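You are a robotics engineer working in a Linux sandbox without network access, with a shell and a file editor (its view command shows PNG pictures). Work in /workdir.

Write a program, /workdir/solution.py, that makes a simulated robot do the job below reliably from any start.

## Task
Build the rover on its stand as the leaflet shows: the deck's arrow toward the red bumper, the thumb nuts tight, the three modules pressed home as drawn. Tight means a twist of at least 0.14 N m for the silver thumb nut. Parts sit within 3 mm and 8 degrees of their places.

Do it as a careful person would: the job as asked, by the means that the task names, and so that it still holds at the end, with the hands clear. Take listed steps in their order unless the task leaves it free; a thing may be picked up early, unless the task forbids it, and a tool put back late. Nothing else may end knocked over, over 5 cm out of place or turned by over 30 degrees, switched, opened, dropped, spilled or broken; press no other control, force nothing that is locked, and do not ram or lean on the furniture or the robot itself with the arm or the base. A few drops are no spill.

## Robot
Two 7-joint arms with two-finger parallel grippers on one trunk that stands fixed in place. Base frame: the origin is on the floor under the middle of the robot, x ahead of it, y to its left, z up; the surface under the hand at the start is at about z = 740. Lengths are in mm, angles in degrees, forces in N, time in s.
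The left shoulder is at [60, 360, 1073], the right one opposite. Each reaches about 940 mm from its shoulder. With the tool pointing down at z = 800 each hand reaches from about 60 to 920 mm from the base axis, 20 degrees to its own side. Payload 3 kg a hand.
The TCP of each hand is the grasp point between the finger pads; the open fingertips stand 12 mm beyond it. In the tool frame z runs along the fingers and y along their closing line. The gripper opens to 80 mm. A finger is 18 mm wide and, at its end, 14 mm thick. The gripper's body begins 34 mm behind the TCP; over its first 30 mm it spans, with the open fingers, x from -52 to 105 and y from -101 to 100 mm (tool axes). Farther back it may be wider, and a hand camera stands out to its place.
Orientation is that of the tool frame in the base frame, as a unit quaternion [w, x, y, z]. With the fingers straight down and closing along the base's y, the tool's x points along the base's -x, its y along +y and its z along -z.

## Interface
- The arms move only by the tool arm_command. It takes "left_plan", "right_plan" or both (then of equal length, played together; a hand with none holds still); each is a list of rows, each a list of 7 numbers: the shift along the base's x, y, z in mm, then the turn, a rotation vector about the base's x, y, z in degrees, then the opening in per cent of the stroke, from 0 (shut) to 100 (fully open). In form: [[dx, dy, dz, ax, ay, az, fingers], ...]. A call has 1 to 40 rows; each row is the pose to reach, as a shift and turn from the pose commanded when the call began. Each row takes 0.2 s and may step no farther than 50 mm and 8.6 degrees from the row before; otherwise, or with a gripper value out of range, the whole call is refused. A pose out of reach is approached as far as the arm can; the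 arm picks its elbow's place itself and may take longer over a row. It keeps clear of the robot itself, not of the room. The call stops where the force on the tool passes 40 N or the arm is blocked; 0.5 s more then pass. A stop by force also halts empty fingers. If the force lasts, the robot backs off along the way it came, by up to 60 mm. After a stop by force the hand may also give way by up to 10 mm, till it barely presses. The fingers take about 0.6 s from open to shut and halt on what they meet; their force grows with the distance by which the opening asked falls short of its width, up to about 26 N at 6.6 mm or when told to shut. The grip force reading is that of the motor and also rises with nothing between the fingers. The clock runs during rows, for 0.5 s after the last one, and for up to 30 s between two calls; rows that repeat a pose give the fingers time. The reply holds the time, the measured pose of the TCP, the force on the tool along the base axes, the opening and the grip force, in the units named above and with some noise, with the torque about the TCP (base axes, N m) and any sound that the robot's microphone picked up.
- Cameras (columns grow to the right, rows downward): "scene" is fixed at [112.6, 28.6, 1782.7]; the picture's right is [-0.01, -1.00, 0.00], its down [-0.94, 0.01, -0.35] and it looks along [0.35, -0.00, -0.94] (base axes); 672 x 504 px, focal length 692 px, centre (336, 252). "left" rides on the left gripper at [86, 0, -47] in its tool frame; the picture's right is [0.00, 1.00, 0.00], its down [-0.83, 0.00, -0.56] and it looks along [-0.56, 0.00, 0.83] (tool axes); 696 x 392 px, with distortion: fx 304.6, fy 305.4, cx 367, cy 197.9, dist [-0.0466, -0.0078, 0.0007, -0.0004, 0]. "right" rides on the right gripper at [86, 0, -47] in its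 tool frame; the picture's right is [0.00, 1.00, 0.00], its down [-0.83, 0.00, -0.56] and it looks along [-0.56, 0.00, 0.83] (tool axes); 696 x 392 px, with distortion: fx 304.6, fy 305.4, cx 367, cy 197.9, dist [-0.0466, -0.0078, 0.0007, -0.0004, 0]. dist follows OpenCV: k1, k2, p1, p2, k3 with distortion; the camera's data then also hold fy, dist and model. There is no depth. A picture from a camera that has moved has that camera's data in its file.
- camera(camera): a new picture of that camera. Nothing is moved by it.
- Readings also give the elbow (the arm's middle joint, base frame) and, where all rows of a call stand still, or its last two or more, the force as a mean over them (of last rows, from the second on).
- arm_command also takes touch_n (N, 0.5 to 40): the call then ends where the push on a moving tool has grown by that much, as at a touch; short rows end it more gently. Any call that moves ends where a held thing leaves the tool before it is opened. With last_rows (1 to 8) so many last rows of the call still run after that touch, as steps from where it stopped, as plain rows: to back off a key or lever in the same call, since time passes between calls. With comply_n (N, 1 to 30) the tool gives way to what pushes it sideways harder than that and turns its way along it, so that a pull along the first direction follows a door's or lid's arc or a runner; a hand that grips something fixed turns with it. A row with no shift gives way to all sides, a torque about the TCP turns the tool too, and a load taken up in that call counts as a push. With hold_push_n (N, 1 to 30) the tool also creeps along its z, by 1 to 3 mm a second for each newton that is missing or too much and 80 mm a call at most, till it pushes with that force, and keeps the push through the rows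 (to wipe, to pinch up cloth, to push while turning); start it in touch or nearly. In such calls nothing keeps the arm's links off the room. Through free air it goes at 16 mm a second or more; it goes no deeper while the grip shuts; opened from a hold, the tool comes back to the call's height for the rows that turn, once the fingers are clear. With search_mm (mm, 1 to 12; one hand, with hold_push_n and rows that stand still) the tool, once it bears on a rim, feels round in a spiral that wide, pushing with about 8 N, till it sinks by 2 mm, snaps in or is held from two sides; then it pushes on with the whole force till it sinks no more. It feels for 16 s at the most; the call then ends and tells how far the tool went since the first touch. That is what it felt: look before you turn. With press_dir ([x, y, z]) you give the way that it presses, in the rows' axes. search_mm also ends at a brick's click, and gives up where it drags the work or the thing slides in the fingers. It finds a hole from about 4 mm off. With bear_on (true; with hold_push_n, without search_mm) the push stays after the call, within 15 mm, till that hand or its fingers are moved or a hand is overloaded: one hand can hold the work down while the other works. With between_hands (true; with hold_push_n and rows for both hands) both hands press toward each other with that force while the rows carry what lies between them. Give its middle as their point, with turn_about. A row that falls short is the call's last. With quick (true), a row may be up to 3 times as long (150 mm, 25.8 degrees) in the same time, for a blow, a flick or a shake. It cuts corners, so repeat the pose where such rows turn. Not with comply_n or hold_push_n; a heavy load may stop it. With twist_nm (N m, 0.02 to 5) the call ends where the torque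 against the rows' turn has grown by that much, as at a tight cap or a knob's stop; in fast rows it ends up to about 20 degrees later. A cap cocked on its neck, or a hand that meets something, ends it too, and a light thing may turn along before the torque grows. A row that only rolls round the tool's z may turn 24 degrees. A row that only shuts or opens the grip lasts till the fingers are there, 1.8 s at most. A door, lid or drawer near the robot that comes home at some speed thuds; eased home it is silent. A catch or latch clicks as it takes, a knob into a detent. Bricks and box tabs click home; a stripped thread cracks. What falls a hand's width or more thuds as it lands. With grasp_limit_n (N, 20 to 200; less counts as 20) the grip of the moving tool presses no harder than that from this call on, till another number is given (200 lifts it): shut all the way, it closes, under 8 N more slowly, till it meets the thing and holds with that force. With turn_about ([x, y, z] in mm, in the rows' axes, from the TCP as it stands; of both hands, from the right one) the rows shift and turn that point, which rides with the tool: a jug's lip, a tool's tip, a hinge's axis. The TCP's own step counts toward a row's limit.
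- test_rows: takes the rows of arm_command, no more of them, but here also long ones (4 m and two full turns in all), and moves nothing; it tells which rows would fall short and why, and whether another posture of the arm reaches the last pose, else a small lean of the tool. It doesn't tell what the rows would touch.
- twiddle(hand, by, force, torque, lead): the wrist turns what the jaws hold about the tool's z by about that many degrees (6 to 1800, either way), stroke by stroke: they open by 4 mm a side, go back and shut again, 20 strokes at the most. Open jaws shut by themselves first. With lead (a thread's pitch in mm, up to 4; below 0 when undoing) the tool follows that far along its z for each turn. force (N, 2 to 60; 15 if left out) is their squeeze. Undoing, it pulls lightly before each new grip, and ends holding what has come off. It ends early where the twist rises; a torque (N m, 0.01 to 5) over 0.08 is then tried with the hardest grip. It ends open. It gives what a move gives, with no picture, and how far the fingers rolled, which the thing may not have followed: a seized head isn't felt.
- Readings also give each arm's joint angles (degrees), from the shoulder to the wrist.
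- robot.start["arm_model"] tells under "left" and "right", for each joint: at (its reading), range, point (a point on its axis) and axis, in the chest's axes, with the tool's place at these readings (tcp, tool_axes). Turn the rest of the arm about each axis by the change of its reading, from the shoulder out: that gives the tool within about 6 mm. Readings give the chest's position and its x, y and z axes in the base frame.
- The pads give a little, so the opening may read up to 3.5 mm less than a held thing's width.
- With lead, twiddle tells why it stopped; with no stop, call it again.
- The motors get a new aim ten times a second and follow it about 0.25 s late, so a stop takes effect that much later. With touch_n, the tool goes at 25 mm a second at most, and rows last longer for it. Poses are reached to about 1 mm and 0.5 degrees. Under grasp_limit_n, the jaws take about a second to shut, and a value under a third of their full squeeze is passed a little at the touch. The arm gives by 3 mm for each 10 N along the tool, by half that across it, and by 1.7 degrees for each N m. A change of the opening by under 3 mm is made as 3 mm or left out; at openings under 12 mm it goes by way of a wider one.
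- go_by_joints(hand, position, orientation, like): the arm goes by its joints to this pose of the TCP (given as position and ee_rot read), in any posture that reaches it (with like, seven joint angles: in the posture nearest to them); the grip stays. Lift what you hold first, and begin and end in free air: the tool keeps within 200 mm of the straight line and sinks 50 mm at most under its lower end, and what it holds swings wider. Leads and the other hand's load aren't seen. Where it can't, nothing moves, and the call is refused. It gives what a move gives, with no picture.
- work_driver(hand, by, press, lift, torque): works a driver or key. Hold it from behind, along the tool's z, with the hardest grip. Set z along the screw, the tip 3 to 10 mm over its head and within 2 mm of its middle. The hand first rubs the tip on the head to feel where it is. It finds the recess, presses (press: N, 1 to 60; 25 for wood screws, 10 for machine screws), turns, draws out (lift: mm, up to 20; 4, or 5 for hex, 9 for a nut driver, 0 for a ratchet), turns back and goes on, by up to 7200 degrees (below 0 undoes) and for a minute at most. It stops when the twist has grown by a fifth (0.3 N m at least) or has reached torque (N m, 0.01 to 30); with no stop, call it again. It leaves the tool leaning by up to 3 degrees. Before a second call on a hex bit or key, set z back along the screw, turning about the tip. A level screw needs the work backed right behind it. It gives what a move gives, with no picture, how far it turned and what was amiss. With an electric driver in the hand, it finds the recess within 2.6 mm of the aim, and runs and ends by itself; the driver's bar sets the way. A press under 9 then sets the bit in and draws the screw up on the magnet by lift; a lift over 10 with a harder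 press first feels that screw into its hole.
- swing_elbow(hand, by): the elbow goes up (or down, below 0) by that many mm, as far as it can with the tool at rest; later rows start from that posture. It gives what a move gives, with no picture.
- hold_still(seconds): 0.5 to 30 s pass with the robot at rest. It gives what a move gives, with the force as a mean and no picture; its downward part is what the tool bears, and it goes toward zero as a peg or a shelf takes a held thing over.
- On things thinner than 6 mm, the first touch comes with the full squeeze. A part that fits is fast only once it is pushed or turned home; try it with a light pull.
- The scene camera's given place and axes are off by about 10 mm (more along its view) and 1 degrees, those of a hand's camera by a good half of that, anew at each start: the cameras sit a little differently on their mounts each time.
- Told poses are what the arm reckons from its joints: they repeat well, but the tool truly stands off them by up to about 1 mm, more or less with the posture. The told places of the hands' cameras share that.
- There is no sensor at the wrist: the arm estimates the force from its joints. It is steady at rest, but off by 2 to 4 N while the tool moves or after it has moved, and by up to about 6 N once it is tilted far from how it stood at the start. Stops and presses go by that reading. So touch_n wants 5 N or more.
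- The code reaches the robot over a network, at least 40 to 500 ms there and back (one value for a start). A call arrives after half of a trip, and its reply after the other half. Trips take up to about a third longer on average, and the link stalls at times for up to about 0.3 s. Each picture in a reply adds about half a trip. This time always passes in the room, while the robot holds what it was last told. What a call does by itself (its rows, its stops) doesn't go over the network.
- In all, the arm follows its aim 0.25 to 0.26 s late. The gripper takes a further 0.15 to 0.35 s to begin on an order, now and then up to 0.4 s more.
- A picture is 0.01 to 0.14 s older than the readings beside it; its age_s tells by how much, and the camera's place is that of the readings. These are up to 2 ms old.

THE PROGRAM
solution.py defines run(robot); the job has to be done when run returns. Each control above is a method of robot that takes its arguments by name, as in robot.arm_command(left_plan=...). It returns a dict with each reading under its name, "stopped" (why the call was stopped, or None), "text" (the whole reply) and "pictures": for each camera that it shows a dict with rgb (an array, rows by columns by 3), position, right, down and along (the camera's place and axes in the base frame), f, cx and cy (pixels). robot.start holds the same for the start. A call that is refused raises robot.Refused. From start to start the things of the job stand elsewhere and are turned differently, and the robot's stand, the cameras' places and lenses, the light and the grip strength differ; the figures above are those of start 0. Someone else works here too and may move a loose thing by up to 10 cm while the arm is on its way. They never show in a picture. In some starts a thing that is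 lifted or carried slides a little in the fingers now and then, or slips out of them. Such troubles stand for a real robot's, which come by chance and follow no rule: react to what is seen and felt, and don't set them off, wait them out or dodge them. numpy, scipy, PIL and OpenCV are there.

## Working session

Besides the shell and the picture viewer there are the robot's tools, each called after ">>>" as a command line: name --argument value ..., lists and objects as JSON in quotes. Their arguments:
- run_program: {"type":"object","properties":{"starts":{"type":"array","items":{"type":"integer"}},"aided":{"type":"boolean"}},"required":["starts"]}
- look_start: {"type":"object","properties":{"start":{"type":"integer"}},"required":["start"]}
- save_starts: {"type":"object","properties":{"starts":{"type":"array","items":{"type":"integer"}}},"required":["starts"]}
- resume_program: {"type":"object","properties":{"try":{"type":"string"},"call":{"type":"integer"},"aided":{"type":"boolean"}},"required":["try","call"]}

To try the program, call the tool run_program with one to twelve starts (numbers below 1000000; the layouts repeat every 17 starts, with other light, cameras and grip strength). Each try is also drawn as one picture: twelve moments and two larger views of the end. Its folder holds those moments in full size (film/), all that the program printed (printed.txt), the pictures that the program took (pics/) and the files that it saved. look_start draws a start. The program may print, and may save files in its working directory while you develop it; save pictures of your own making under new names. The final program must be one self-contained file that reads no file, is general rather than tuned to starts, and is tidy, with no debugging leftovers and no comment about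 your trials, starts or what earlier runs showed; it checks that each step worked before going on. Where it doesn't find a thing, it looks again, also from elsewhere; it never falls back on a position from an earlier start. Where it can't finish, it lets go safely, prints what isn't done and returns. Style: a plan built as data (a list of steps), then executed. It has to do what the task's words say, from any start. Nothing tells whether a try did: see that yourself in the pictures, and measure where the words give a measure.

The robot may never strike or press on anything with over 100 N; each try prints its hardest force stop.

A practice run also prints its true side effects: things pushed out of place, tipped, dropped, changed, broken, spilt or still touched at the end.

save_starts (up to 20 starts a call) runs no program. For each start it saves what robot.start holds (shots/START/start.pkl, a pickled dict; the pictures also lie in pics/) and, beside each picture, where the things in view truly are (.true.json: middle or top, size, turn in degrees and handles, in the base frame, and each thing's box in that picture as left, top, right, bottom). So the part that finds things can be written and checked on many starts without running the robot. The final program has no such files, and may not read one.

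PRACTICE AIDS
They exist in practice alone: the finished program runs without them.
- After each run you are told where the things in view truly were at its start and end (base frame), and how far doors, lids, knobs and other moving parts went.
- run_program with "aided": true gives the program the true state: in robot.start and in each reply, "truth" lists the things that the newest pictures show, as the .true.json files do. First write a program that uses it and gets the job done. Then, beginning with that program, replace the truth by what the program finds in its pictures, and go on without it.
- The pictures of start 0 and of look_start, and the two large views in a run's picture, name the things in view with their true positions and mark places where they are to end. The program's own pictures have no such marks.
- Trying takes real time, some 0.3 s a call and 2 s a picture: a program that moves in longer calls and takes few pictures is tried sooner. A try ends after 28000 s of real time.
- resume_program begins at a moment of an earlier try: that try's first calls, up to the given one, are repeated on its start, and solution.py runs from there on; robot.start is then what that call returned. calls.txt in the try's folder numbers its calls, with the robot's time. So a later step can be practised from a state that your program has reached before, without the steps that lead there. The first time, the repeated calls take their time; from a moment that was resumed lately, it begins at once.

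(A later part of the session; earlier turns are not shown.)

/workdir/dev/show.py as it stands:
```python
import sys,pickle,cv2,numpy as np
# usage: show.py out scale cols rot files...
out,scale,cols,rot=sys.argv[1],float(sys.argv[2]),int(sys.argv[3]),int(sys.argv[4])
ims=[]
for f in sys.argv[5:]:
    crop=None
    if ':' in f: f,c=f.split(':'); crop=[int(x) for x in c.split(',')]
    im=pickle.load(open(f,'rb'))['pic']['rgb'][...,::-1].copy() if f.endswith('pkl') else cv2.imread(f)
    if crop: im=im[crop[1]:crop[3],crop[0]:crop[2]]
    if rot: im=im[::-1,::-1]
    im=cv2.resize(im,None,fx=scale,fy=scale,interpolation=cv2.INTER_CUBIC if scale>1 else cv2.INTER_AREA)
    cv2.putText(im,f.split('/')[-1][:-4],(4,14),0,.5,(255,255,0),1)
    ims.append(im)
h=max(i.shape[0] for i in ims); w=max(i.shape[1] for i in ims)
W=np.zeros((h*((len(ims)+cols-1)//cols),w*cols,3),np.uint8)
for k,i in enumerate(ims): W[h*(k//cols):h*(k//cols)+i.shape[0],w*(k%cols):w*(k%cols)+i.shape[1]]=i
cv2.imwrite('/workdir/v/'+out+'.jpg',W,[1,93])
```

>>> run_program --starts '[0]'

```text
start 0: the program ran to its end; ended at 202 s after 117 calls; force stops 0; side effects: none; picture: runs/004_start0/film.png
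truly, at the start (base frame, mm): wheel drive middle [543.0, 297.0, 768.0], turned -74.0 degrees; wheel drive middle [450.0, 284.0, 768.0], turned -122.0 degrees; wheel drive middle [660.0, 140.0, 763.0], turned -35.0 degrees; wheel drive middle [426.0, 184.0, 768.0], turned 38.0 degrees; rover battery middle [467.0, 25.0, 757.0], turned -18.0 degrees; deck spacer middle [371.0, -132.0, 760.0], turned -82.0 degrees; deck spacer middle [627.0, -137.0, 760.0], turned -90.0 degrees; deck spacer middle [478.0, -243.0, 760.0], turned -12.0 degrees; deck spacer middle [693.0, -418.0, 752.0], turned 34.0 degrees; rover deck middle [578.0, -323.0, 781.0], turned -90.0 degrees; silver thumb nut middle [352.0, 109.0, 750.0], turned 91.0 degrees; silver thumb nut middle [405.0, -285.0, 754.0], turned -3.0 degrees; silver thumb nut middle [427.0, -137.0, 754.0], turned -80.0 degrees; silver thumb nut middle [500.0, -105.0, 754.0], turned 88.0 degrees; motor driver middle [494.0, -294.0, 757.0], turned 31.0 degrees; rover controller middle [483.0, -177.0, 754.0], turned -7.0 degrees
truly, at the end (base frame, mm): wheel drive middle [543.0, 297.0, 768.0], turned -74.0 degrees; wheel drive middle [450.0, 284.0, 768.0], turned -122.0 degrees; wheel drive middle [660.0, 140.0, 763.0], turned -35.0 degrees; wheel drive middle [426.0, 184.0, 768.0], turned 38.0 degrees; rover battery middle [467.0, 25.0, 757.0], turned -18.0 degrees; deck spacer middle [371.0, -132.0, 760.0], turned -82.0 degrees; deck spacer middle [627.0, -137.0, 760.0], turned -90.0 degrees; deck spacer middle [478.0, -243.0, 760.0], turned -12.0 degrees; deck spacer middle [693.0, -418.0, 752.0], turned 34.0 degrees; rover deck middle [578.0, -323.0, 781.0], turned -90.0 degrees; silver thumb nut middle [352.0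, 109.0, 750.0], turned 91.0 degrees; silver thumb nut middle [405.0, -285.0, 754.0], turned -3.0 degrees; silver thumb nut middle [427.0, -137.0, 754.0], turned -80.0 degrees; silver thumb nut middle [500.0, -105.0, 754.0], turned 88.0 degrees; motor driver middle [494.0, -294.0, 757.0], turned 31.0 degrees; rover controller middle [483.0, -177.0, 754.0], turned -7.0 degrees
 450 -150 1000] -> [449.8, -149.8, 1000.1] None [16.4, -12.8, 11.9, 144.0, 3.4, 48.3, 70.6] [] real 1.14
snap g1 real 0.69
move right [ 450 -150 1000] -> [450.2, -150.1, 1000.0] None [11.3, -12.9, 16.8, 143.7, 5.1, 48.9, 114.2] [] real 1.09
snap g2 real 0.68
move right [ 450 -150 1000] -> [450.0, -149.9, 1000.1] None [24.6, -12.5, 3.7, 144.0, 1.3, 48.3, -17.7] [] real 2.12
snap g3 real 0.76
move right [ 450 -150 1000] -> [449.9, -150.0, 1000.1] None [28.8, -12.4, -0.5, 143.9, -0.4, 48.6, -61.4] [] real 1.11
snap g4 real 0.68
move right [ 450 -150 1000] -> [450.1, -150.2, 1000.0] None [33.1, -12.5, -4.8, 144.0, -1.7, 48.4, -105.3] [] real 1.13
snap g5 real 0.67
move right [ 450 -150 1000] -> [449.9, -149.8, 1000.0] None [37.6, -12.5, -9.4, 143.8, -2.4, 48.7, -150.3] [] real 1.13
snap g6 real 0.67
move right [ 450 -150 1000] -> [450.6, -150.4, 999.8] None [27.8, -12.4, 0.4, 143.9, 0.3, 48.5, -61.7] [] real 1.67
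move right [ 450 -150 1000] -> [449.3, -149.3, 999.8] None [27.8, -12.3, 0.7, 143.8, -0.2, 48.8, -61.6] [] real 0.74
move left [ 450.   -41.4 1027.7] -> [450.3, -41.3, 1027.5] None [130.3, -52.8, -84.5, 142.4, 45.9, 2.2, -108.2] [] real 0.78
snap g7 real 0.64
snap s25 real 0.71
move right [ 450 -150 1000] -> [449.9, -149.9, 1000.0] None [26.5, -12.5, 1.8, 144.0, 0.6, 48.4, -17.1] [] real 1.11
snap g8 real 0.67
move right [ 450 -150 1000] -> [450.0, -149.8, 999.9] None [21.5, -12.6, 6.9, 144.0, 1.8, 48.3, 26.9] [] real 1.32
snap g9 real 0.68
move right [ 450 -150 1000] -> [450.0, -149.7, 999.8] None [21.4, -12.6, 6.9, 144.0, 1.8, 48.3, 27.3] [] real 0.86
move right [ 450 -150 1000] -> [449.8, -149.6, 1000.9] None [21.5, -12.4, 6.8, 143.6, 2.1, 49.1, 26.5] [] real 0.76
snap s0 real 0.68
time_s: 201.0
left_position: [450.3, -41.1, 1027.6]
left_ee_rot: [0.378, 0.596, 0.596, -0.382]
left_wrist_force: [1.9, -1.5, -0.1]
left_wrist_torque: [0.43, -0.31, -0.27]
left_opening: 79.9
left_finger_force: 0.1
left_joint angles: [130.2, -52.8, -84.4, 142.5, 45.9, 2.1, -108.1]
left_elbow: [282.0, 495.0, 1270.2]
right_position: [449.8, -149.6, 1000.9]
right_ee_rot: [-0.002, -0.002, 1.0, 0.0]
right_wrist_force: [0.5, -1.0, -1.3]
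right_wrist_torque: [0.0, -0.02, -0.07]
right_opening: 0.0
right_finger_force: 19.4
right_joint angles: [21.5, -12.4, 6.8, 143.6, 2.1, 49.1, 26.5]
right_elbow: [68.0, -347.0, 1399.0]
right joints allow a turn about the tool's z of: [100.0, -240.0]
chest position: [0.0, -0.1, 1073.0]
chest axes: [[1.0, 0.0, 0.0], [0.0, 1.0, 0.0], [0.0, 0.0, 1.0]]
```

>>> save_starts --starts '[17,18,37,1000]'

```text
shots/17: start.pkl, pics/000_scene.true.json, pics/000_right.true.json, pics/000_left.true.json
shots/18: start.pkl, pics/000_scene.true.json, pics/000_right.true.json, pics/000_left.true.json
shots/37: start.pkl, pics/000_scene.true.json, pics/000_right.true.json, pics/000_left.true.json
shots/1000: start.pkl, pics/000_scene.true.json, pics/000_right.true.json, pics/000_left.true.json
```

```bash
cd /workdir && ls runs && python3 -c "
import json
for s in (0,17,1,18,3,37,14,1000):
    print(s,[(t['centre'],t['yaw'],t['tilt']) for t in json.load(open(f'shots/{s}/pics/000_scene.true.json'))['things']][::5])
"; R=runs/004_start0; python3 dev/show.py a 1.2 2 0 $R/g0.pkl $R/g2.pkl $R/g7.pkl $R/g8.pkl $R/g9.pkl $R/s25.pkl; grep -v snap $R/printed.txt | head -56 | awk -F'[][]' '{split($2,a," ");split($4,b,","); d=sqrt((a[1]-b[1])^2+(a[2]-b[2])^2+(a[3]-b[3])^2); if(d>2) print}'
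```

```text
002_start1
003_start0
004_start0
0 [([543.0, 297.0, 768.0], -74.0, 26), ([371.0, -132.0, 760.0], -82.0, 0), ([352.0, 109.0, 750.0], 91.0, 90), ([483.0, -177.0, 754.0], -7.0, 0)]
17 [([543.0, 297.0, 768.0], -74.0, 26), ([371.0, -132.0, 760.0], -82.0, 0), ([352.0, 109.0, 750.0], 91.0, 90), ([483.0, -177.0, 754.0], -7.0, 0)]
1 [([355.0, 272.0, 781.0], -90.0, 0), ([273.0, -15.0, 760.0], 30.0, 0), ([291.0, -69.0, 754.0], 15.0, 0), ([331.0, -7.0, 754.0], -24.0, 0)]
18 [([355.0, 272.0, 781.0], -90.0, 0), ([273.0, -15.0, 760.0], 30.0, 0), ([291.0, -69.0, 754.0], 15.0, 0), ([331.0, -7.0, 754.0], -24.0, 0)]
3 [([555.0, 222.0, 781.0], -91.0, 0), ([468.0, 168.0, 760.0], -83.0, 0), ([594.0, 5.0, 754.0], -16.0, 0), ([536.0, -413.0, 746.0], 118.0, 0)]
37 [([555.0, 222.0, 781.0], -91.0, 0), ([468.0, 168.0, 760.0], -83.0, 0), ([594.0, 5.0, 754.0], -16.0, 0), ([536.0, -413.0, 746.0], 118.0, 0)]
14 [([402.0, 200.0, 772.0], -10.0, 27), ([324.0, -105.0, 760.0], -57.0, 0), ([292.0, -165.0, 754.0], 108.0, 0), ([364.0, -253.0, 758.0], -90.0, 0)]
1000 [([402.0, 200.0, 772.0], -10.0, 27), ([324.0, -105.0, 760.0], -57.0, 0), ([292.0, -165.0, 754.0], 108.0, 0), ([364.0, -253.0, 758.0], -90.0, 0)]
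```

View /workdir/v/a.jpg

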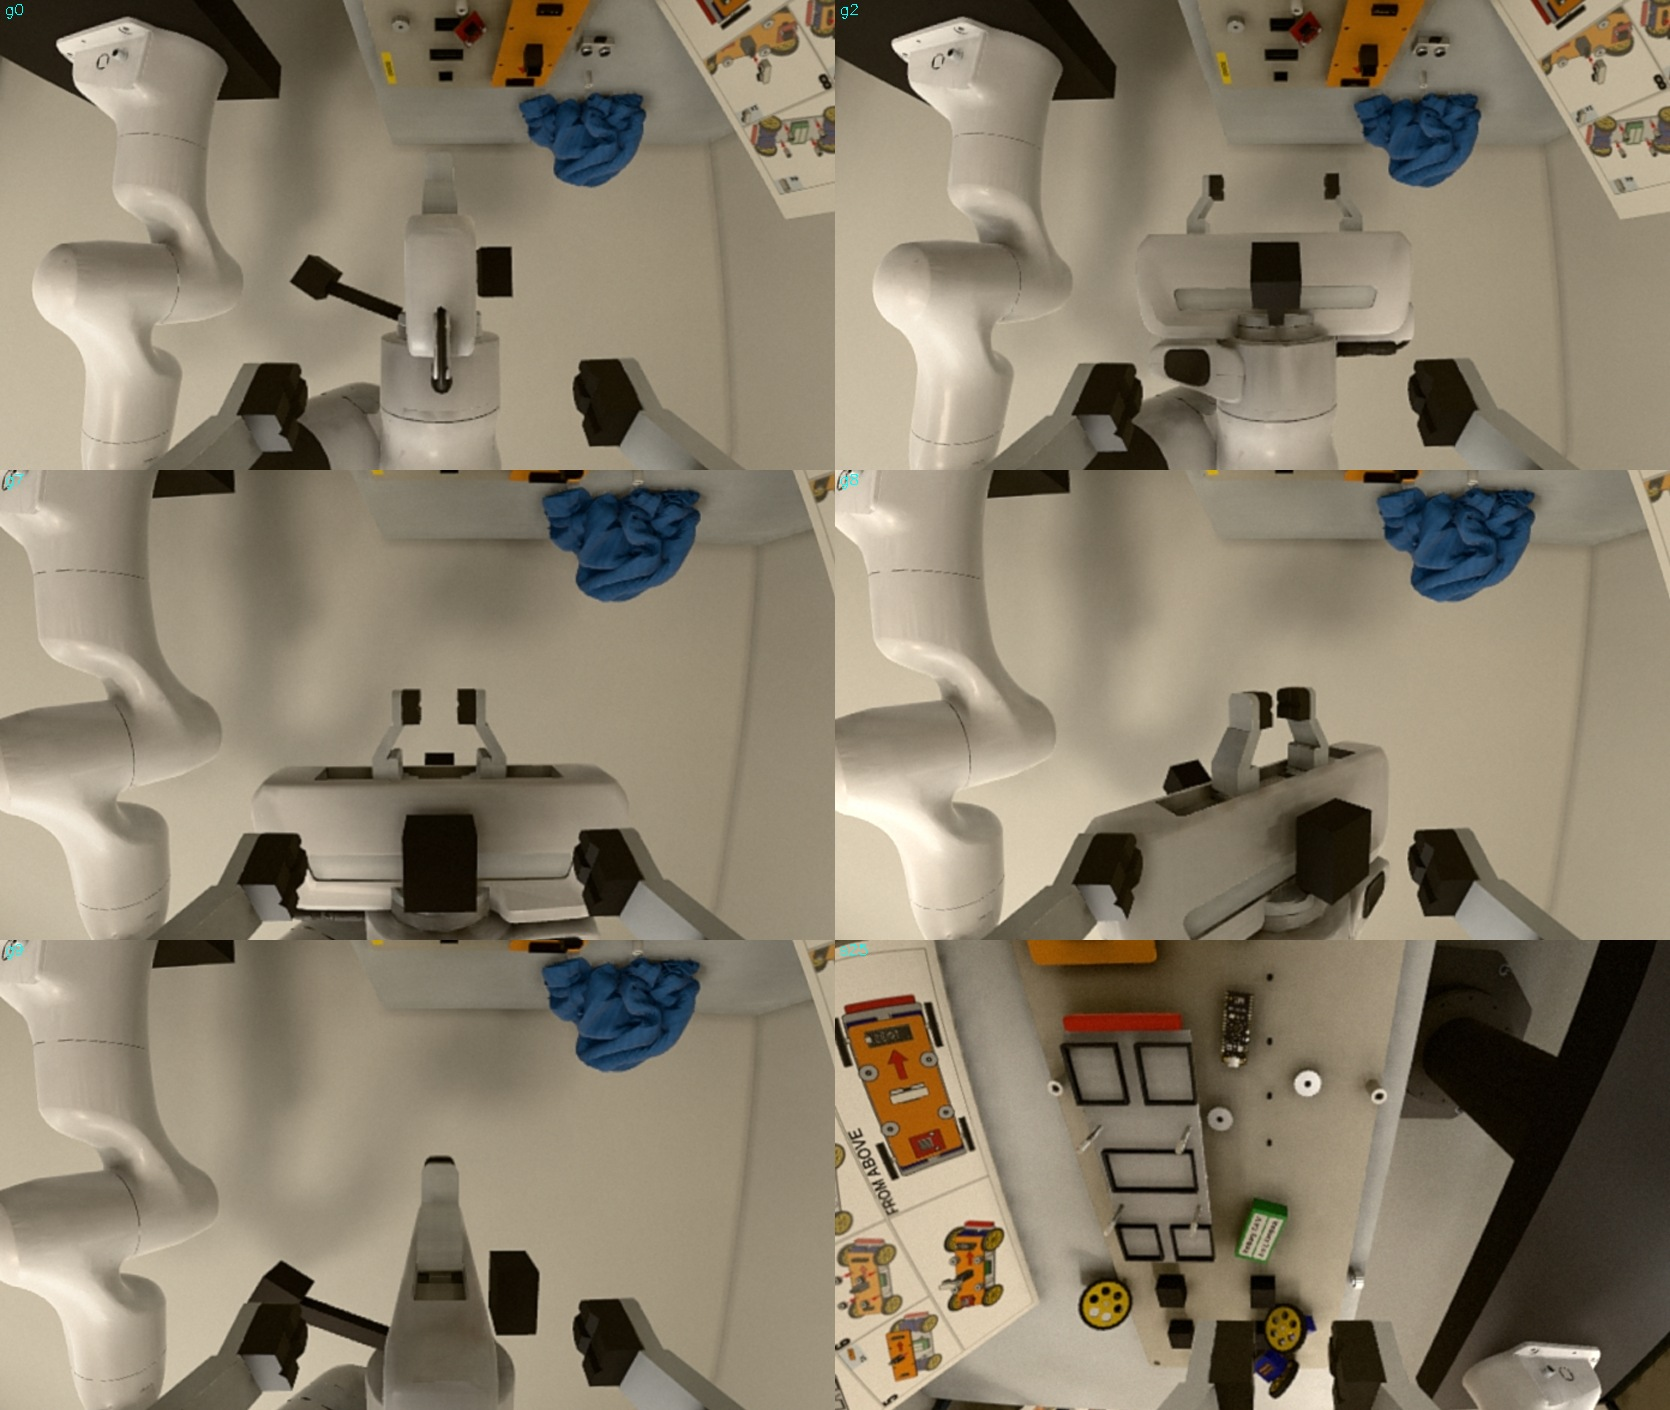

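```bash
cd /workdir && cat > dev/geo.py <<'EOF'
import numpy as np, cv2, pickle, glob
from scipy.spatial.transform import Rotation as Rot
from scipy.optimize import least_squares
def T(R=np.eye(3),p=(0,0,0)):
    M=np.eye(4); M[:3,:3]=R; M[:3,3]=p; return M
def V(v): return T(Rot.from_rotvec(v[3:],degrees=True).as_matrix(),v[:3])
def toolT(r,h):
    q=r[h+'_ee_rot']; return T(Rot.from_quat([q[1],q[2],q[3],q[0]]).as_matrix(),r[h+'_position'])
def camT(p): return T(Rot.from_matrix(np.c_[p['right'],p['down'],p['along']]).as_matrix(),p['position'])
class View:
    def __init__(s,f):
        d=pickle.load(open(f,'rb')); p=d['pic']; s.name=f.split('/')[-1][:-4]; s.d=d; s.hand=d['hand']
        s.rgb=p['rgb']; s.K=np.array([[p['f'],0,p['cx']],[0,p['fy'],p['cy']],[0,0,1]]); s.dist=np.array(p['dist'],float)
        s.told=camT(p); s.T=s.told.copy()
    def rays(s,uv):
        x=cv2.undistortPointsIter(np.array(uv,float).reshape(-1,1,2),s.K,s.dist,None,None,(3,30,1e-6)).reshape(-1,2)
        x=np.c_[x,np.ones(len(x))]; return x/np.linalg.norm(x,axis=1,keepdims=True)
    def proj(s,P,Tc=None):
        Tc=s.T if Tc is None else Tc
        c=(np.asarray(P,float)-Tc[:3,3])@Tc[:3,:3]; z=np.maximum(c[...,2],1); x=c[...,0]/z; y=c[...,1]/z
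        r2=np.minimum(x*x+y*y,3.2); k1,k2,p1,p2,k3=s.dist; g=1+r2*(k1+r2*(k2+r2*k3))
        return np.stack([s.K[0,0]*(x*g+2*p1*x*y+p2*(r2+2*x*x))+s.K[0,2],s.K[1,1]*(y*g+p1*(r2+2*y*y)+2*p2*x*y)+s.K[1,2]],-1)
EOF
cat > dev/cal0.py <<'EOF'
from geo import *
np.set_printoptions(precision=3,suppress=True,linewidth=150)
for s in (0,1,2,3,4,17,1000):
    d=pickle.load(open(f'../shots/{s}/start.pkl','rb'))
    for h in ('left','right'):
        p=d['pictures'][h]; M=np.linalg.inv(toolT(d,h))@camT(p); print(s,h,M[:3,3],M[:3,2],p['f'],p['fy'],p['cx'],p['cy'],p['dist'],p['rgb'].shape,d[h+'_position'],d['chest position'])
sift=cv2.SIFT_create(contrastThreshold=0.02,enable_precise_upscale=True)
for h in 'lr':
    vs=[View(f) for f in sorted(glob.glob(f'../runs/004_start0/{h}[0-9]*.pkl'))]
    for v in vs:
        k,v.des=sift.detectAndCompute(cv2.cvtColor(v.rgb,cv2.COLOR_RGB2GRAY),None); v.uv=np.array([a.pt for a in k])
    I=[];J=[];A=[];Bv=[]
    for i in range(len(vs)):
        for j in range(i):
            for m,n in cv2.BFMatcher().knnMatch(vs[i].des,vs[j].des,k=2):
                if m.distance<0.75*n.distance: I.append(i);J.append(j);A.append(vs[i].uv[m.queryIdx]);Bv.append(vs[j].uv[m.trainIdx])
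    I,J,A,Bv=map(np.array,(I,J,A,Bv)); K0=vs[0].K.copy()
    ok=np.linalg.norm(A-Bv,axis=1)>3; I,J,A,Bv=I[ok],J[ok],A[ok],Bv[ok]
    def res(x,mode):
        vs[0].K=K0.copy()
        if mode>=1: vs[0].K[0,0]+=x[6]; vs[0].K[1,1]+=x[6]; vs[0].K[:2,2]+=x[7:9]
        Ts=np.array([v.told@V(x[:6])@(V(x[9+6*k:15+6*k]) if mode==2 else np.eye(4)) for k,v in enumerate(vs)])
        a=np.einsum('nij,nj->ni',Ts[I,:3,:3],vs[0].rays(A)); b=np.einsum('nij,nj->ni',Ts[J,:3,:3],vs[0].rays(Bv)); t=Ts[J,:3,3]-Ts[I,:3,3]
        na=np.cross(t,a); nb=np.cross(t,b)
        r=305*(na*b).sum(1)/np.sqrt((na**2).sum(1)+(nb**2).sum(1))
        if mode==2: r=np.r_[r,(x[9:].reshape(-1,6)*[1,1,1,5,5,5]).ravel()*.5]
        return r
    x=least_squares(res,np.zeros(6),args=(0,),loss='cauchy',f_scale=2).x
    ok=abs(res(x,0))<3; print(h,len(ok),ok.sum()); I,J,A,Bv=I[ok],J[ok],A[ok],Bv[ok]
    for mode,n in ((0,6),(1,9),(2,9+6*len(vs))):
        y=least_squares(res,np.r_[x,np.zeros(n-6)],args=(mode,),loss='soft_l1',f_scale=.4).x
        print(mode,y[:9],np.median(abs(res(y,mode))))
    print(y[9:].reshape(-1,6).std(0))
    pickle.dump({v.name:v.told@V(x[:6]) for v in vs}|{'x':x},open(f'cal_{h}.pkl','wb'))
EOF
cd dev && time python3 cal0.py; python3 -c "import torch" ; python3 -c "import numba"; which gcc; python3 -V; pip list 2>/dev/null | head -40
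```

```text
0 left [ 85.801  -0.228 -47.6  ] [-0.563  0.     0.827] 304.6 305.4 367.0 197.9 [-0.047 -0.008  0.001 -0.     0.   ] (392, 696, 3) [607.3, 134.1, 1064.8] [0.0, -0.1, 1073.0]
0 right [ 85.5    -0.025 -48.1  ] [-0.562  0.002  0.827] 304.6 305.4 367.0 197.9 [-0.047 -0.008  0.001 -0.     0.   ] (392, 696, 3) [450.5, -288.7, 1118.6] [0.0, -0.1, 1073.0]
1 left [ 86.299  -0.373 -47.6  ] [-0.562  0.001  0.827] 304.6 305.4 367.0 197.9 [-0.047 -0.008  0.001 -0.     0.   ] (392, 696, 3) [503.4, 333.7, 1081.7] [0.1, 0.0, 1073.1]
1 right [ 85.8   0.1 -48.2] [-0.562  0.     0.827] 304.6 305.4 367.0 197.9 [-0.047 -0.008  0.001 -0.     0.   ] (392, 696, 3) [504.6, -146.9, 1052.9] [0.1, 0.0, 1073.1]
2 left [ 89.    0.5 -46. ] [-0.561  0.001  0.828] 304.6 305.4 367.0 197.9 [-0.047 -0.008  0.001 -0.     0.   ] (392, 696, 3) [492.4, 216.9, 1018.1] [0.2, 0.0, 1073.0]
2 right [ 85.701  -0.229 -48.2  ] [-0.563  0.001  0.827] 304.6 305.4 367.0 197.9 [-0.047 -0.008  0.001 -0.     0.   ] (392, 696, 3) [581.6, -264.0, 1049.4] [0.2, 0.0, 1073.0]
3 left [ 86.001  -0.228 -47.5  ] [-0.563  0.001  0.827] 304.6 305.4 367.0 197.9 [-0.047 -0.008  0.001 -0.     0.   ] (392, 696, 3) [641.0, 147.8, 1082.5] [0.1, 0.1, 1072.9]
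3 right [ 85.899   0.372 -48.   ] [-0.563  0.001  0.826] 304.6 305.4 367.0 197.9 [-0.047 -0.008  0.001 -0.     0.   ] (392, 696, 3) [509.6, -267.3, 1079.8] [0.1, 0.1, 1072.9]
4 left [ 85.9  -0.5 -47.4] [-0.563  0.     0.827] 304.6 305.4 367.0 197.9 [-0.047 -0.008  0.001 -0.     0.   ] (392, 696, 3) [595.1, 236.7, 1091.6] [0.0, 0.1, 1072.9]
4 right [ 85.6  -0.1 -48.1] [-0.563 -0.001  0.826] 304.6 305.4 367.0 197.9 [-0.047 -0.008  0.001 -0.     0.   ] (392, 696, 3) [487.1, -298.4, 1088.5] [0.0, 0.1, 1072.9]
17 left [ 86.3  -0.1 -47.8] [-0.563  0.001  0.827] 304.6 305.4 367.0 197.9 [-0.047 -0.008  0.001 -0.     0.   ] (392, 696, 3) [598.5, 128.2, 1030.8] [-0.1, 0.0, 1072.9]
17 right [ 85.6    -0.171 -48.   ] [-0.562  0.002  0.827] 304.6 305.4 367.0 197.9 [-0.047 -0.008  0.001 -0.     0.   ] (392, 696, 3) [498.7, -223.0, 1075.5] [-0.1, 0.0, 1072.9]
1000 left [ 85.5  -0.2 -47.9] [-0.561 -0.     0.828] 304.6 305.4 367.0 197.9 [-0.047 -0.008  0.001 -0.     0.   ] (392, 696, 3) [506.1, 218.1, 1117.7] [0.2, 0.0, 1073.0]
1000 right [ 85.801  -0.053 -47.9  ] [-0.562 -0.     0.827] 304.6 305.4 367.0 197.9 [-0.047 -0.008  0.001 -0.     0.   ] (392, 696, 3) [477.8, -257.4, 1018.5] [0.2, 0.0, 1073.0]
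l 14427 3942
0 [-0.14  -0.907 -9.117  0.517  0.408  0.583] 0.2496281902071395
1 [-0.418 -1.204 -8.904  0.628  0.31   0.603 -0.266 -1.027 -0.974] 0.23238285363757172
2 [-0.325 -0.794 -9.627  0.488  0.29   0.677  1.007 -1.034  0.229] 0.18127527950309558
[0.302 0.516 0.342 0.141 0.076 0.055]
r 12451 2841
0 [-5.601 -4.609  0.1   -0.406  0.488 -0.431] 0.36224681525645513
1 [-5.726 -4.611 -0.156 -0.425  0.415 -0.429  0.492 -0.64   0.125] 0.3555221613784152
2 [-5.696 -4.146 -1.254 -0.76   0.374 -0.385  3.71  -0.664  2.691] 0.30984103701078075
[0.371 0.392 0.293 0.182 0.11  0.08 ]
Python 3.13.15
real	0m15.514s
user	0m23.888s
sys	0m0.528s
Traceback (most recent call last):
  File "<string>", line 1, in <module>
    import torch
ModuleNotFoundError: No module named 'torch'
Traceback (most recent call last):
  File "<string>", line 1, in <module>
    import numba
ModuleNotFoundError: No module named 'numba'
which: no gcc in (/usr/local/sbin:/usr/local/bin:/usr/sbin:/usr/bin:/sbin:/bin)
```

```bash
cd /workdir/dev && cat >> geo.py <<'EOF'
def load0(pat='[lr][0-9]*'):
    vs={}
    cal={h:pickle.load(open(f'/workdir/dev/cal_{h[0]}.pkl','rb'))['x'] for h in ('left','right')}
    for f in sorted(glob.glob(f'/workdir/runs/004_start0/{pat}.pkl')):
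        v=View(f); v.T=v.told@V(cal[v.hand]); vs[v.name]=v
    return vs
def crops(vs,P,rad,n=4,size=400,draw=None):
    P=np.array(P,float); out=[]
    c=[(np.linalg.norm(v.T[:3,3]-P),v) for v in vs if ((P-v.T[:3,3])@v.T[:3,2]>30) and (abs(v.proj(P)-[348,180])<[300,150]).all()]
    for d,v in sorted(c,key=lambda a:a[0])[:n]:
        uv=v.proj(P); s=size/2/(rad*305/((P-v.T[:3,3])@v.T[:3,2])); M=np.array([[s,0,size/2-s*uv[0]],[0,s,size/2-s*uv[1]]])
        im=cv2.warpAffine((255*(v.rgb[...,::-1]/255.)**.7).astype(np.uint8),M,(size,size),flags=cv2.INTER_CUBIC)
        if draw: draw(im,v,M)
        cv2.putText(im,v.name,(4,14),0,.5,(255,255,0),1); out.append(im)
    while len(out)<n: out.append(np.zeros((size,size,3),np.uint8))
    return np.hstack(out)
def save(name,im): cv2.imwrite(f'/workdir/v/{name}.jpg',im,[1,92])
EOF
python3 -c "
from geo import *
np.set_printoptions(precision=2,suppress=True,linewidth=150)
vs=load0()
for h in ('left','right'):
    Ms=[np.linalg.inv(toolT(v.d['read'],h))@v.told for v in vs.values() if v.hand==h]
    a=np.array([np.r_[M[:3,3],Rot.from_matrix(Ms[0][:3,:3].T@M[:3,:3]).as_rotvec(degrees=True)] for M in Ms]); print(a.mean(0),a.std(0))
L=vs.values()
save('a',np.vstack([crops(L,[494,-294,757],32),crops(L,[483,-177,754],34),crops(L,[672,-315,750],32),crops(L,[578,-400,766],28)]))
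save('b',np.vstack([crops(L,[426,184,768],48),crops(L,[450,284,768],48),crops(L,[352,109,750],22),crops(L,[545,-115,797],28)]))
"
```

```text
[ 85.75  -0.1  -47.76  -0.     0.01  -0.05] [0.35 0.36 0.21 0.05 0.06 0.09]
[ 85.77  -0.05 -48.3    0.06  -0.14  -0.01] [0.29 0.2  0.21 0.11 0.07 0.08]
```

View /workdir/v/a.jpg

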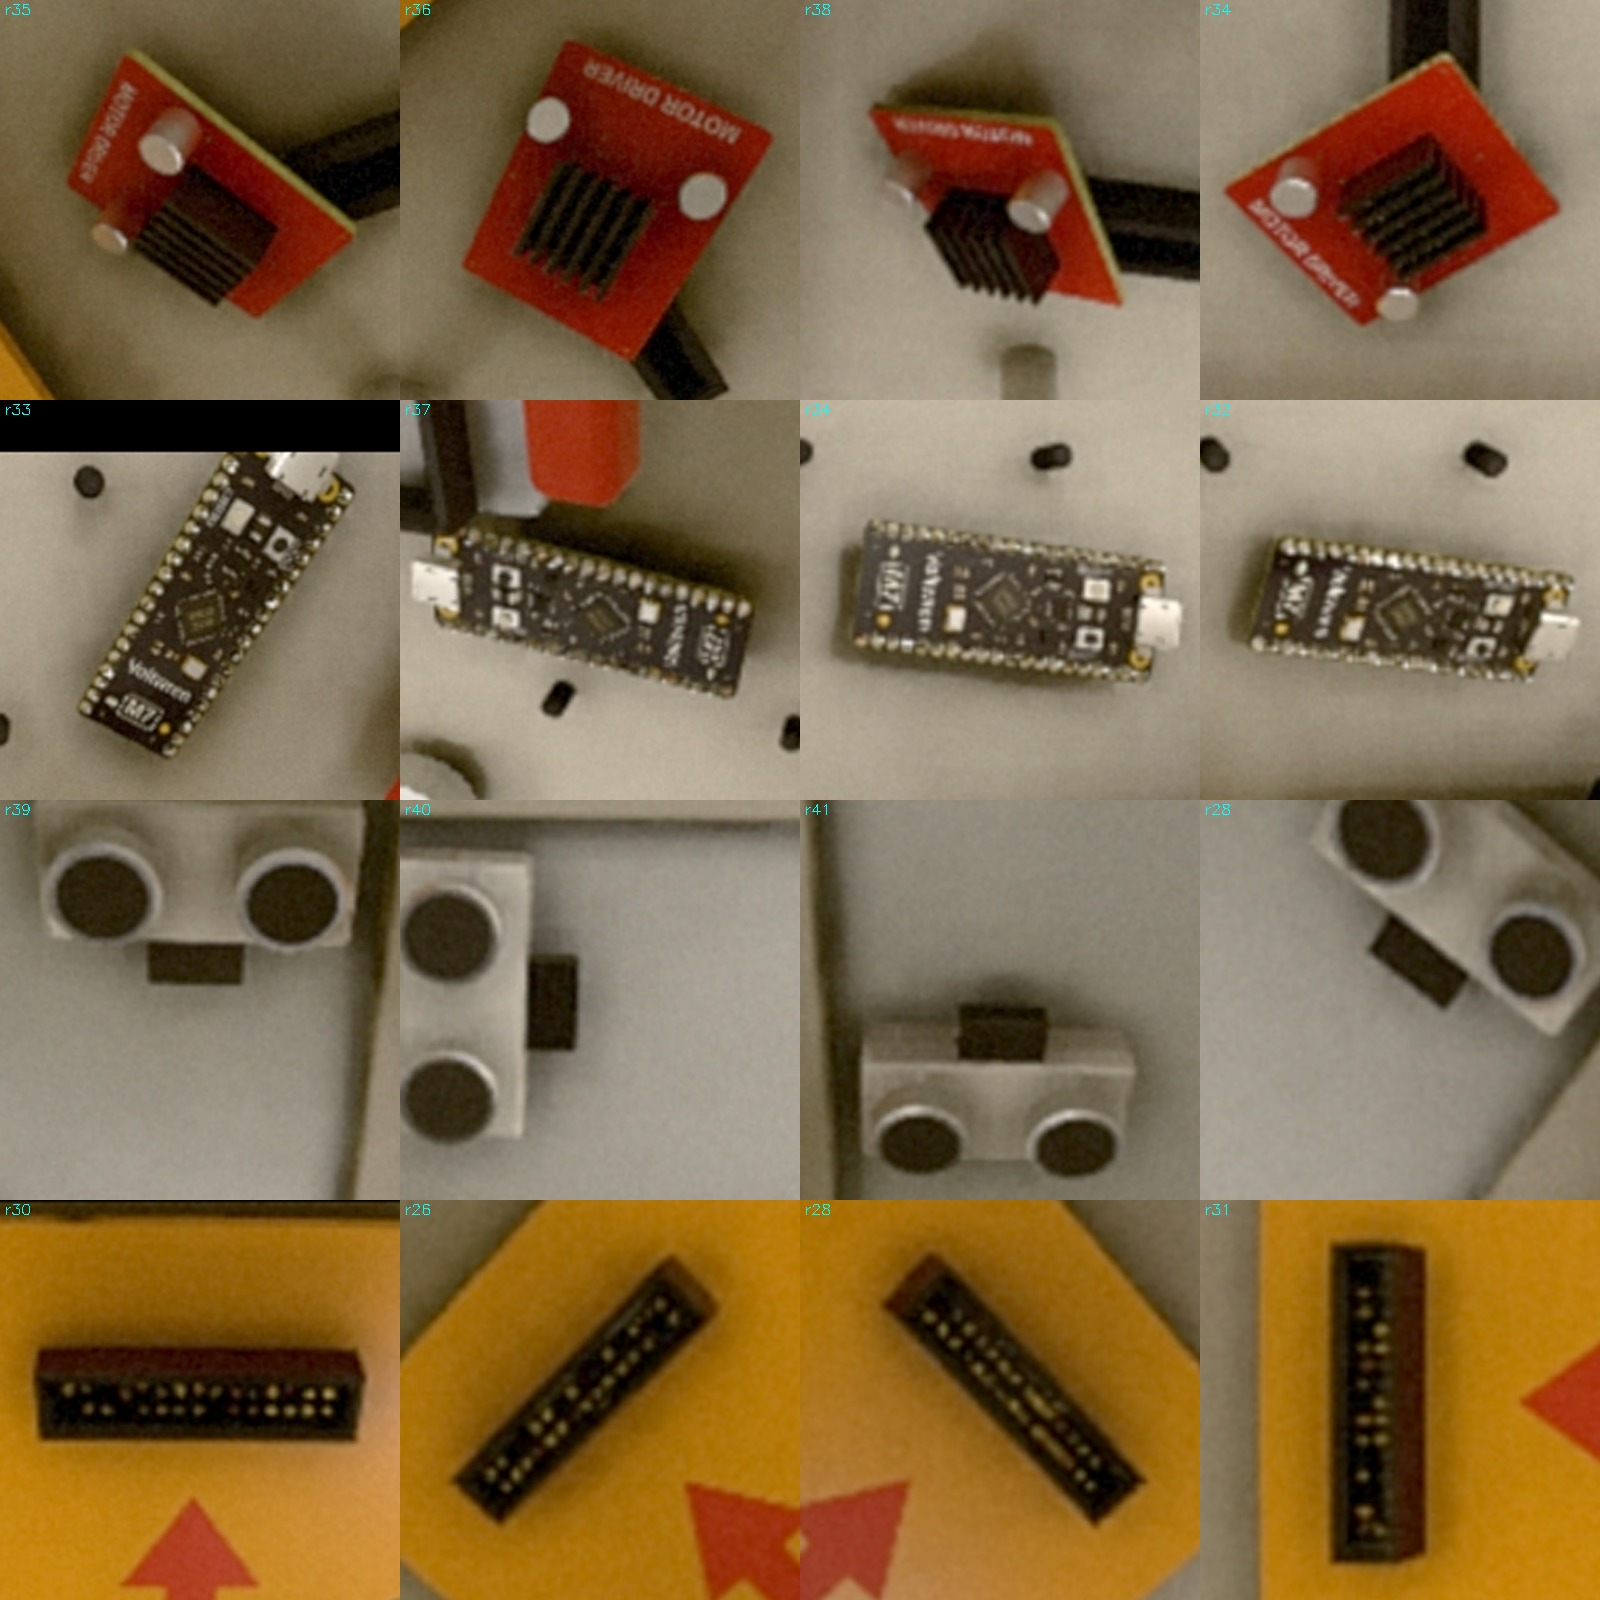

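View /workdir/v/b.jpg

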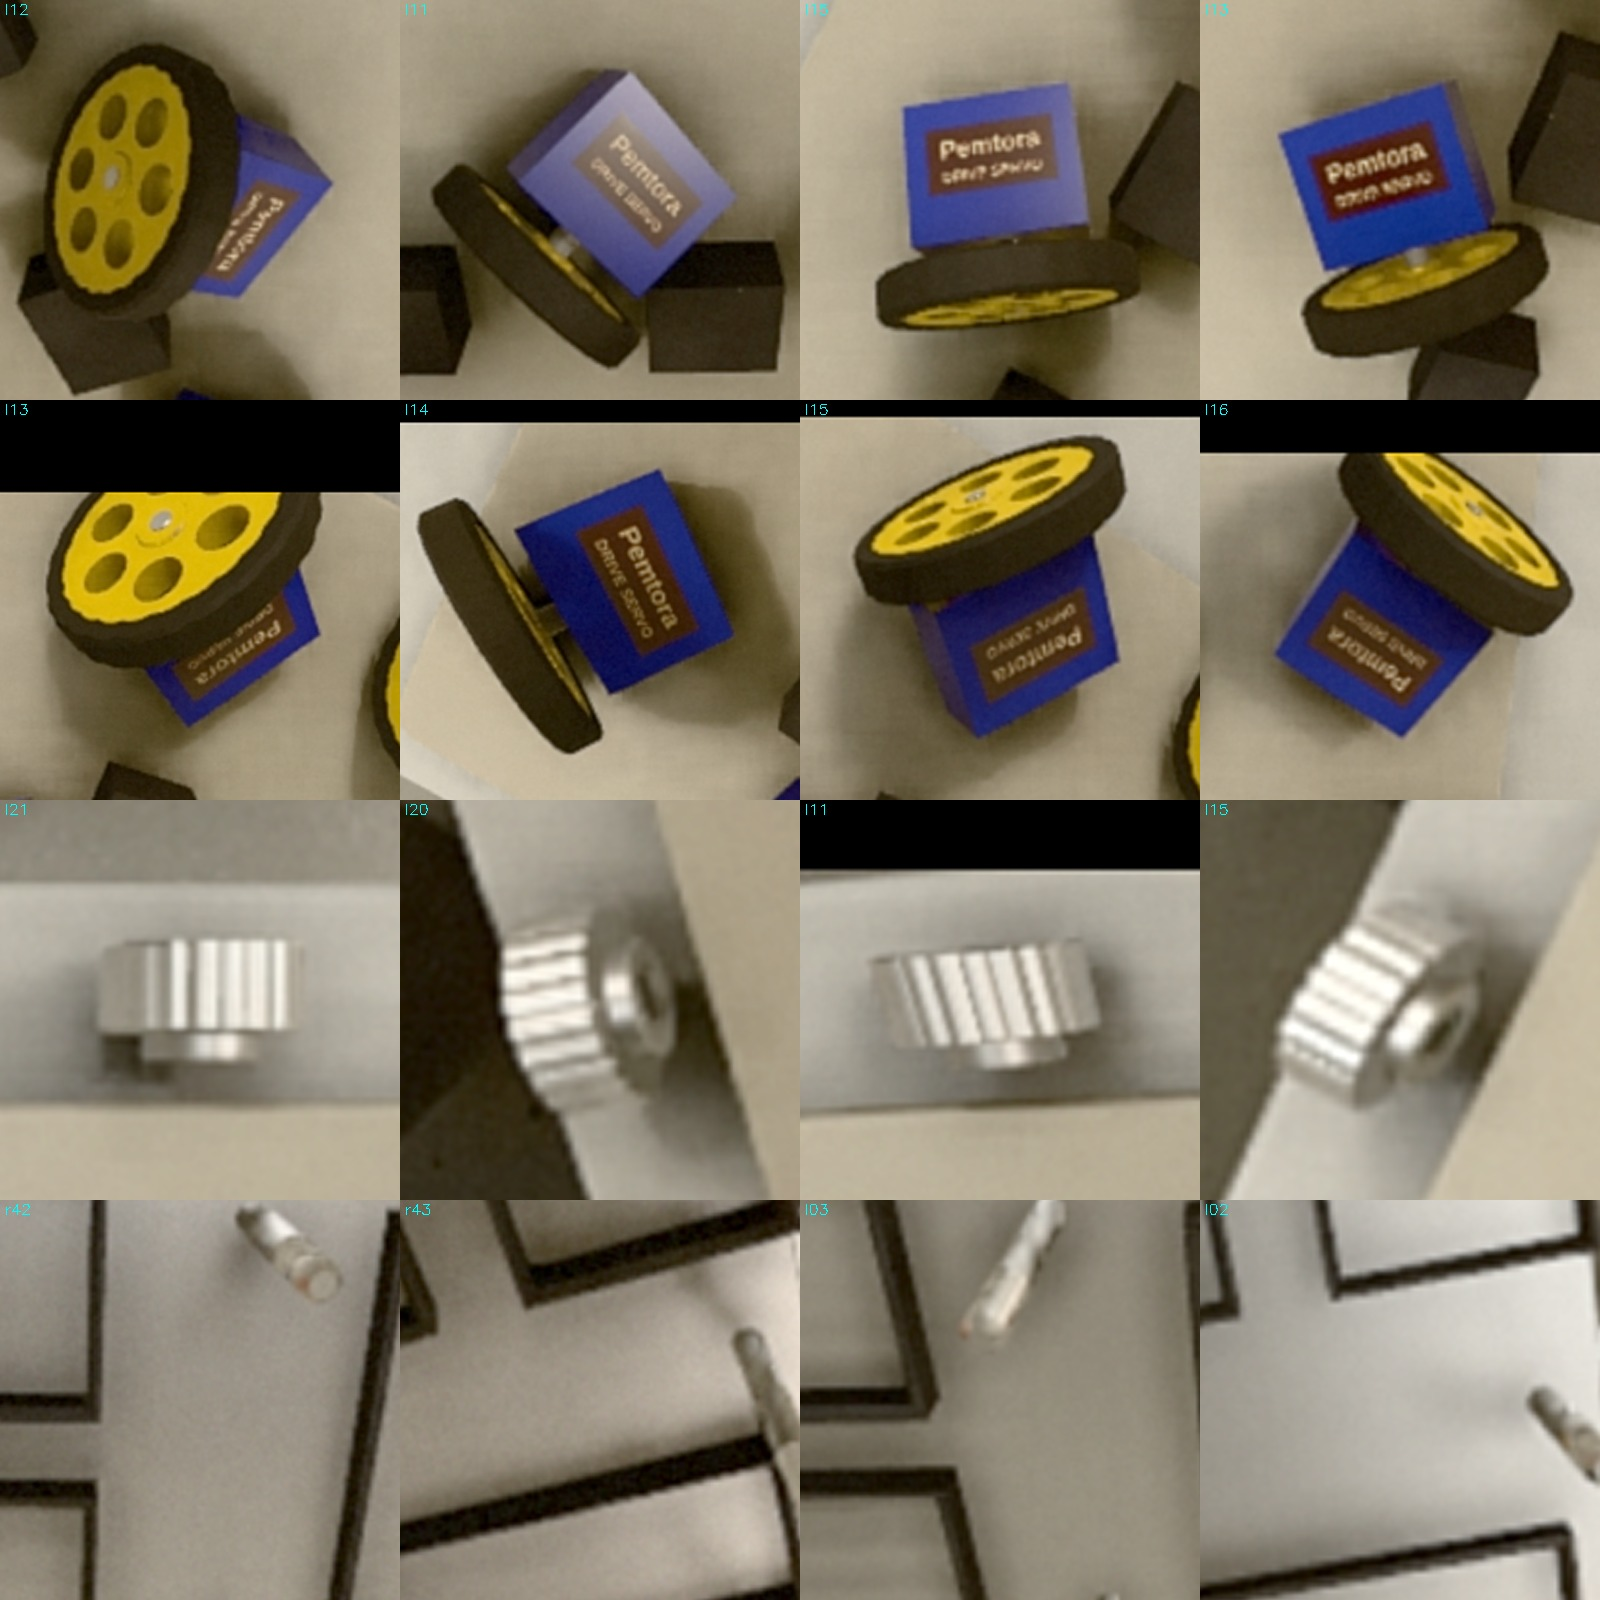

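```bash
cd /workdir/dev && cat >> geo.py <<'EOF'
def ortho(vs,z,x0,x1,y0,y1,res=1,grid=50):
    X,Y=np.meshgrid(np.arange(x1,x0,-res),np.arange(y1,y0,-res),indexing='ij'); P=np.stack([X,Y,0*X+z],-1).astype(float); S=[]
    for v in vs:
        uv=v.proj(P).astype(np.float32); im=cv2.remap(v.rgb[...,::-1].astype(np.float32),uv[...,0],uv[...,1],cv2.INTER_LINEAR,borderValue=(np.nan,)*3)
        im[(uv[...,1]>295)|(np.linalg.norm(P-v.T[:3,3],axis=-1)>380)|((P-v.T[:3,3])@v.T[:3,2]<20)]=np.nan; S.append(im.astype(np.float16))
    import warnings; warnings.simplefilter('ignore')
    im=np.nan_to_num(np.nanmedian(np.array(S,np.float32),0)).astype(np.uint8).copy()
    for x in range(int(np.ceil(x0/grid)*grid),int(x1),grid):
        r=int((x1-x)/res); cv2.putText(im,str(x),(0,r),0,.4,(0,255,255))
        for y in range(int(np.ceil(y0/grid)*grid),int(y1),grid):
            c=int((y1-y)/res); cv2.drawMarker(im,(c,r),(255,255,0),0,7); cv2.putText(im,str(y),(c,12),0,.4,(0,255,255))
    return im
EOF
python3 -c "
from geo import *
vs=load0(); L=list(vs.values())
a=ortho(L[::2],748,320,720,-480,380,.5)
save('a',a)
save('b',np.vstack([np.hstack([ortho(L[:11]+L[-2:],z,520,640,-200,70,.34,20) for z in zz]) for zz in ((778,782),(786,790),(818,824))]))
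"
```

```text
(no output)
```

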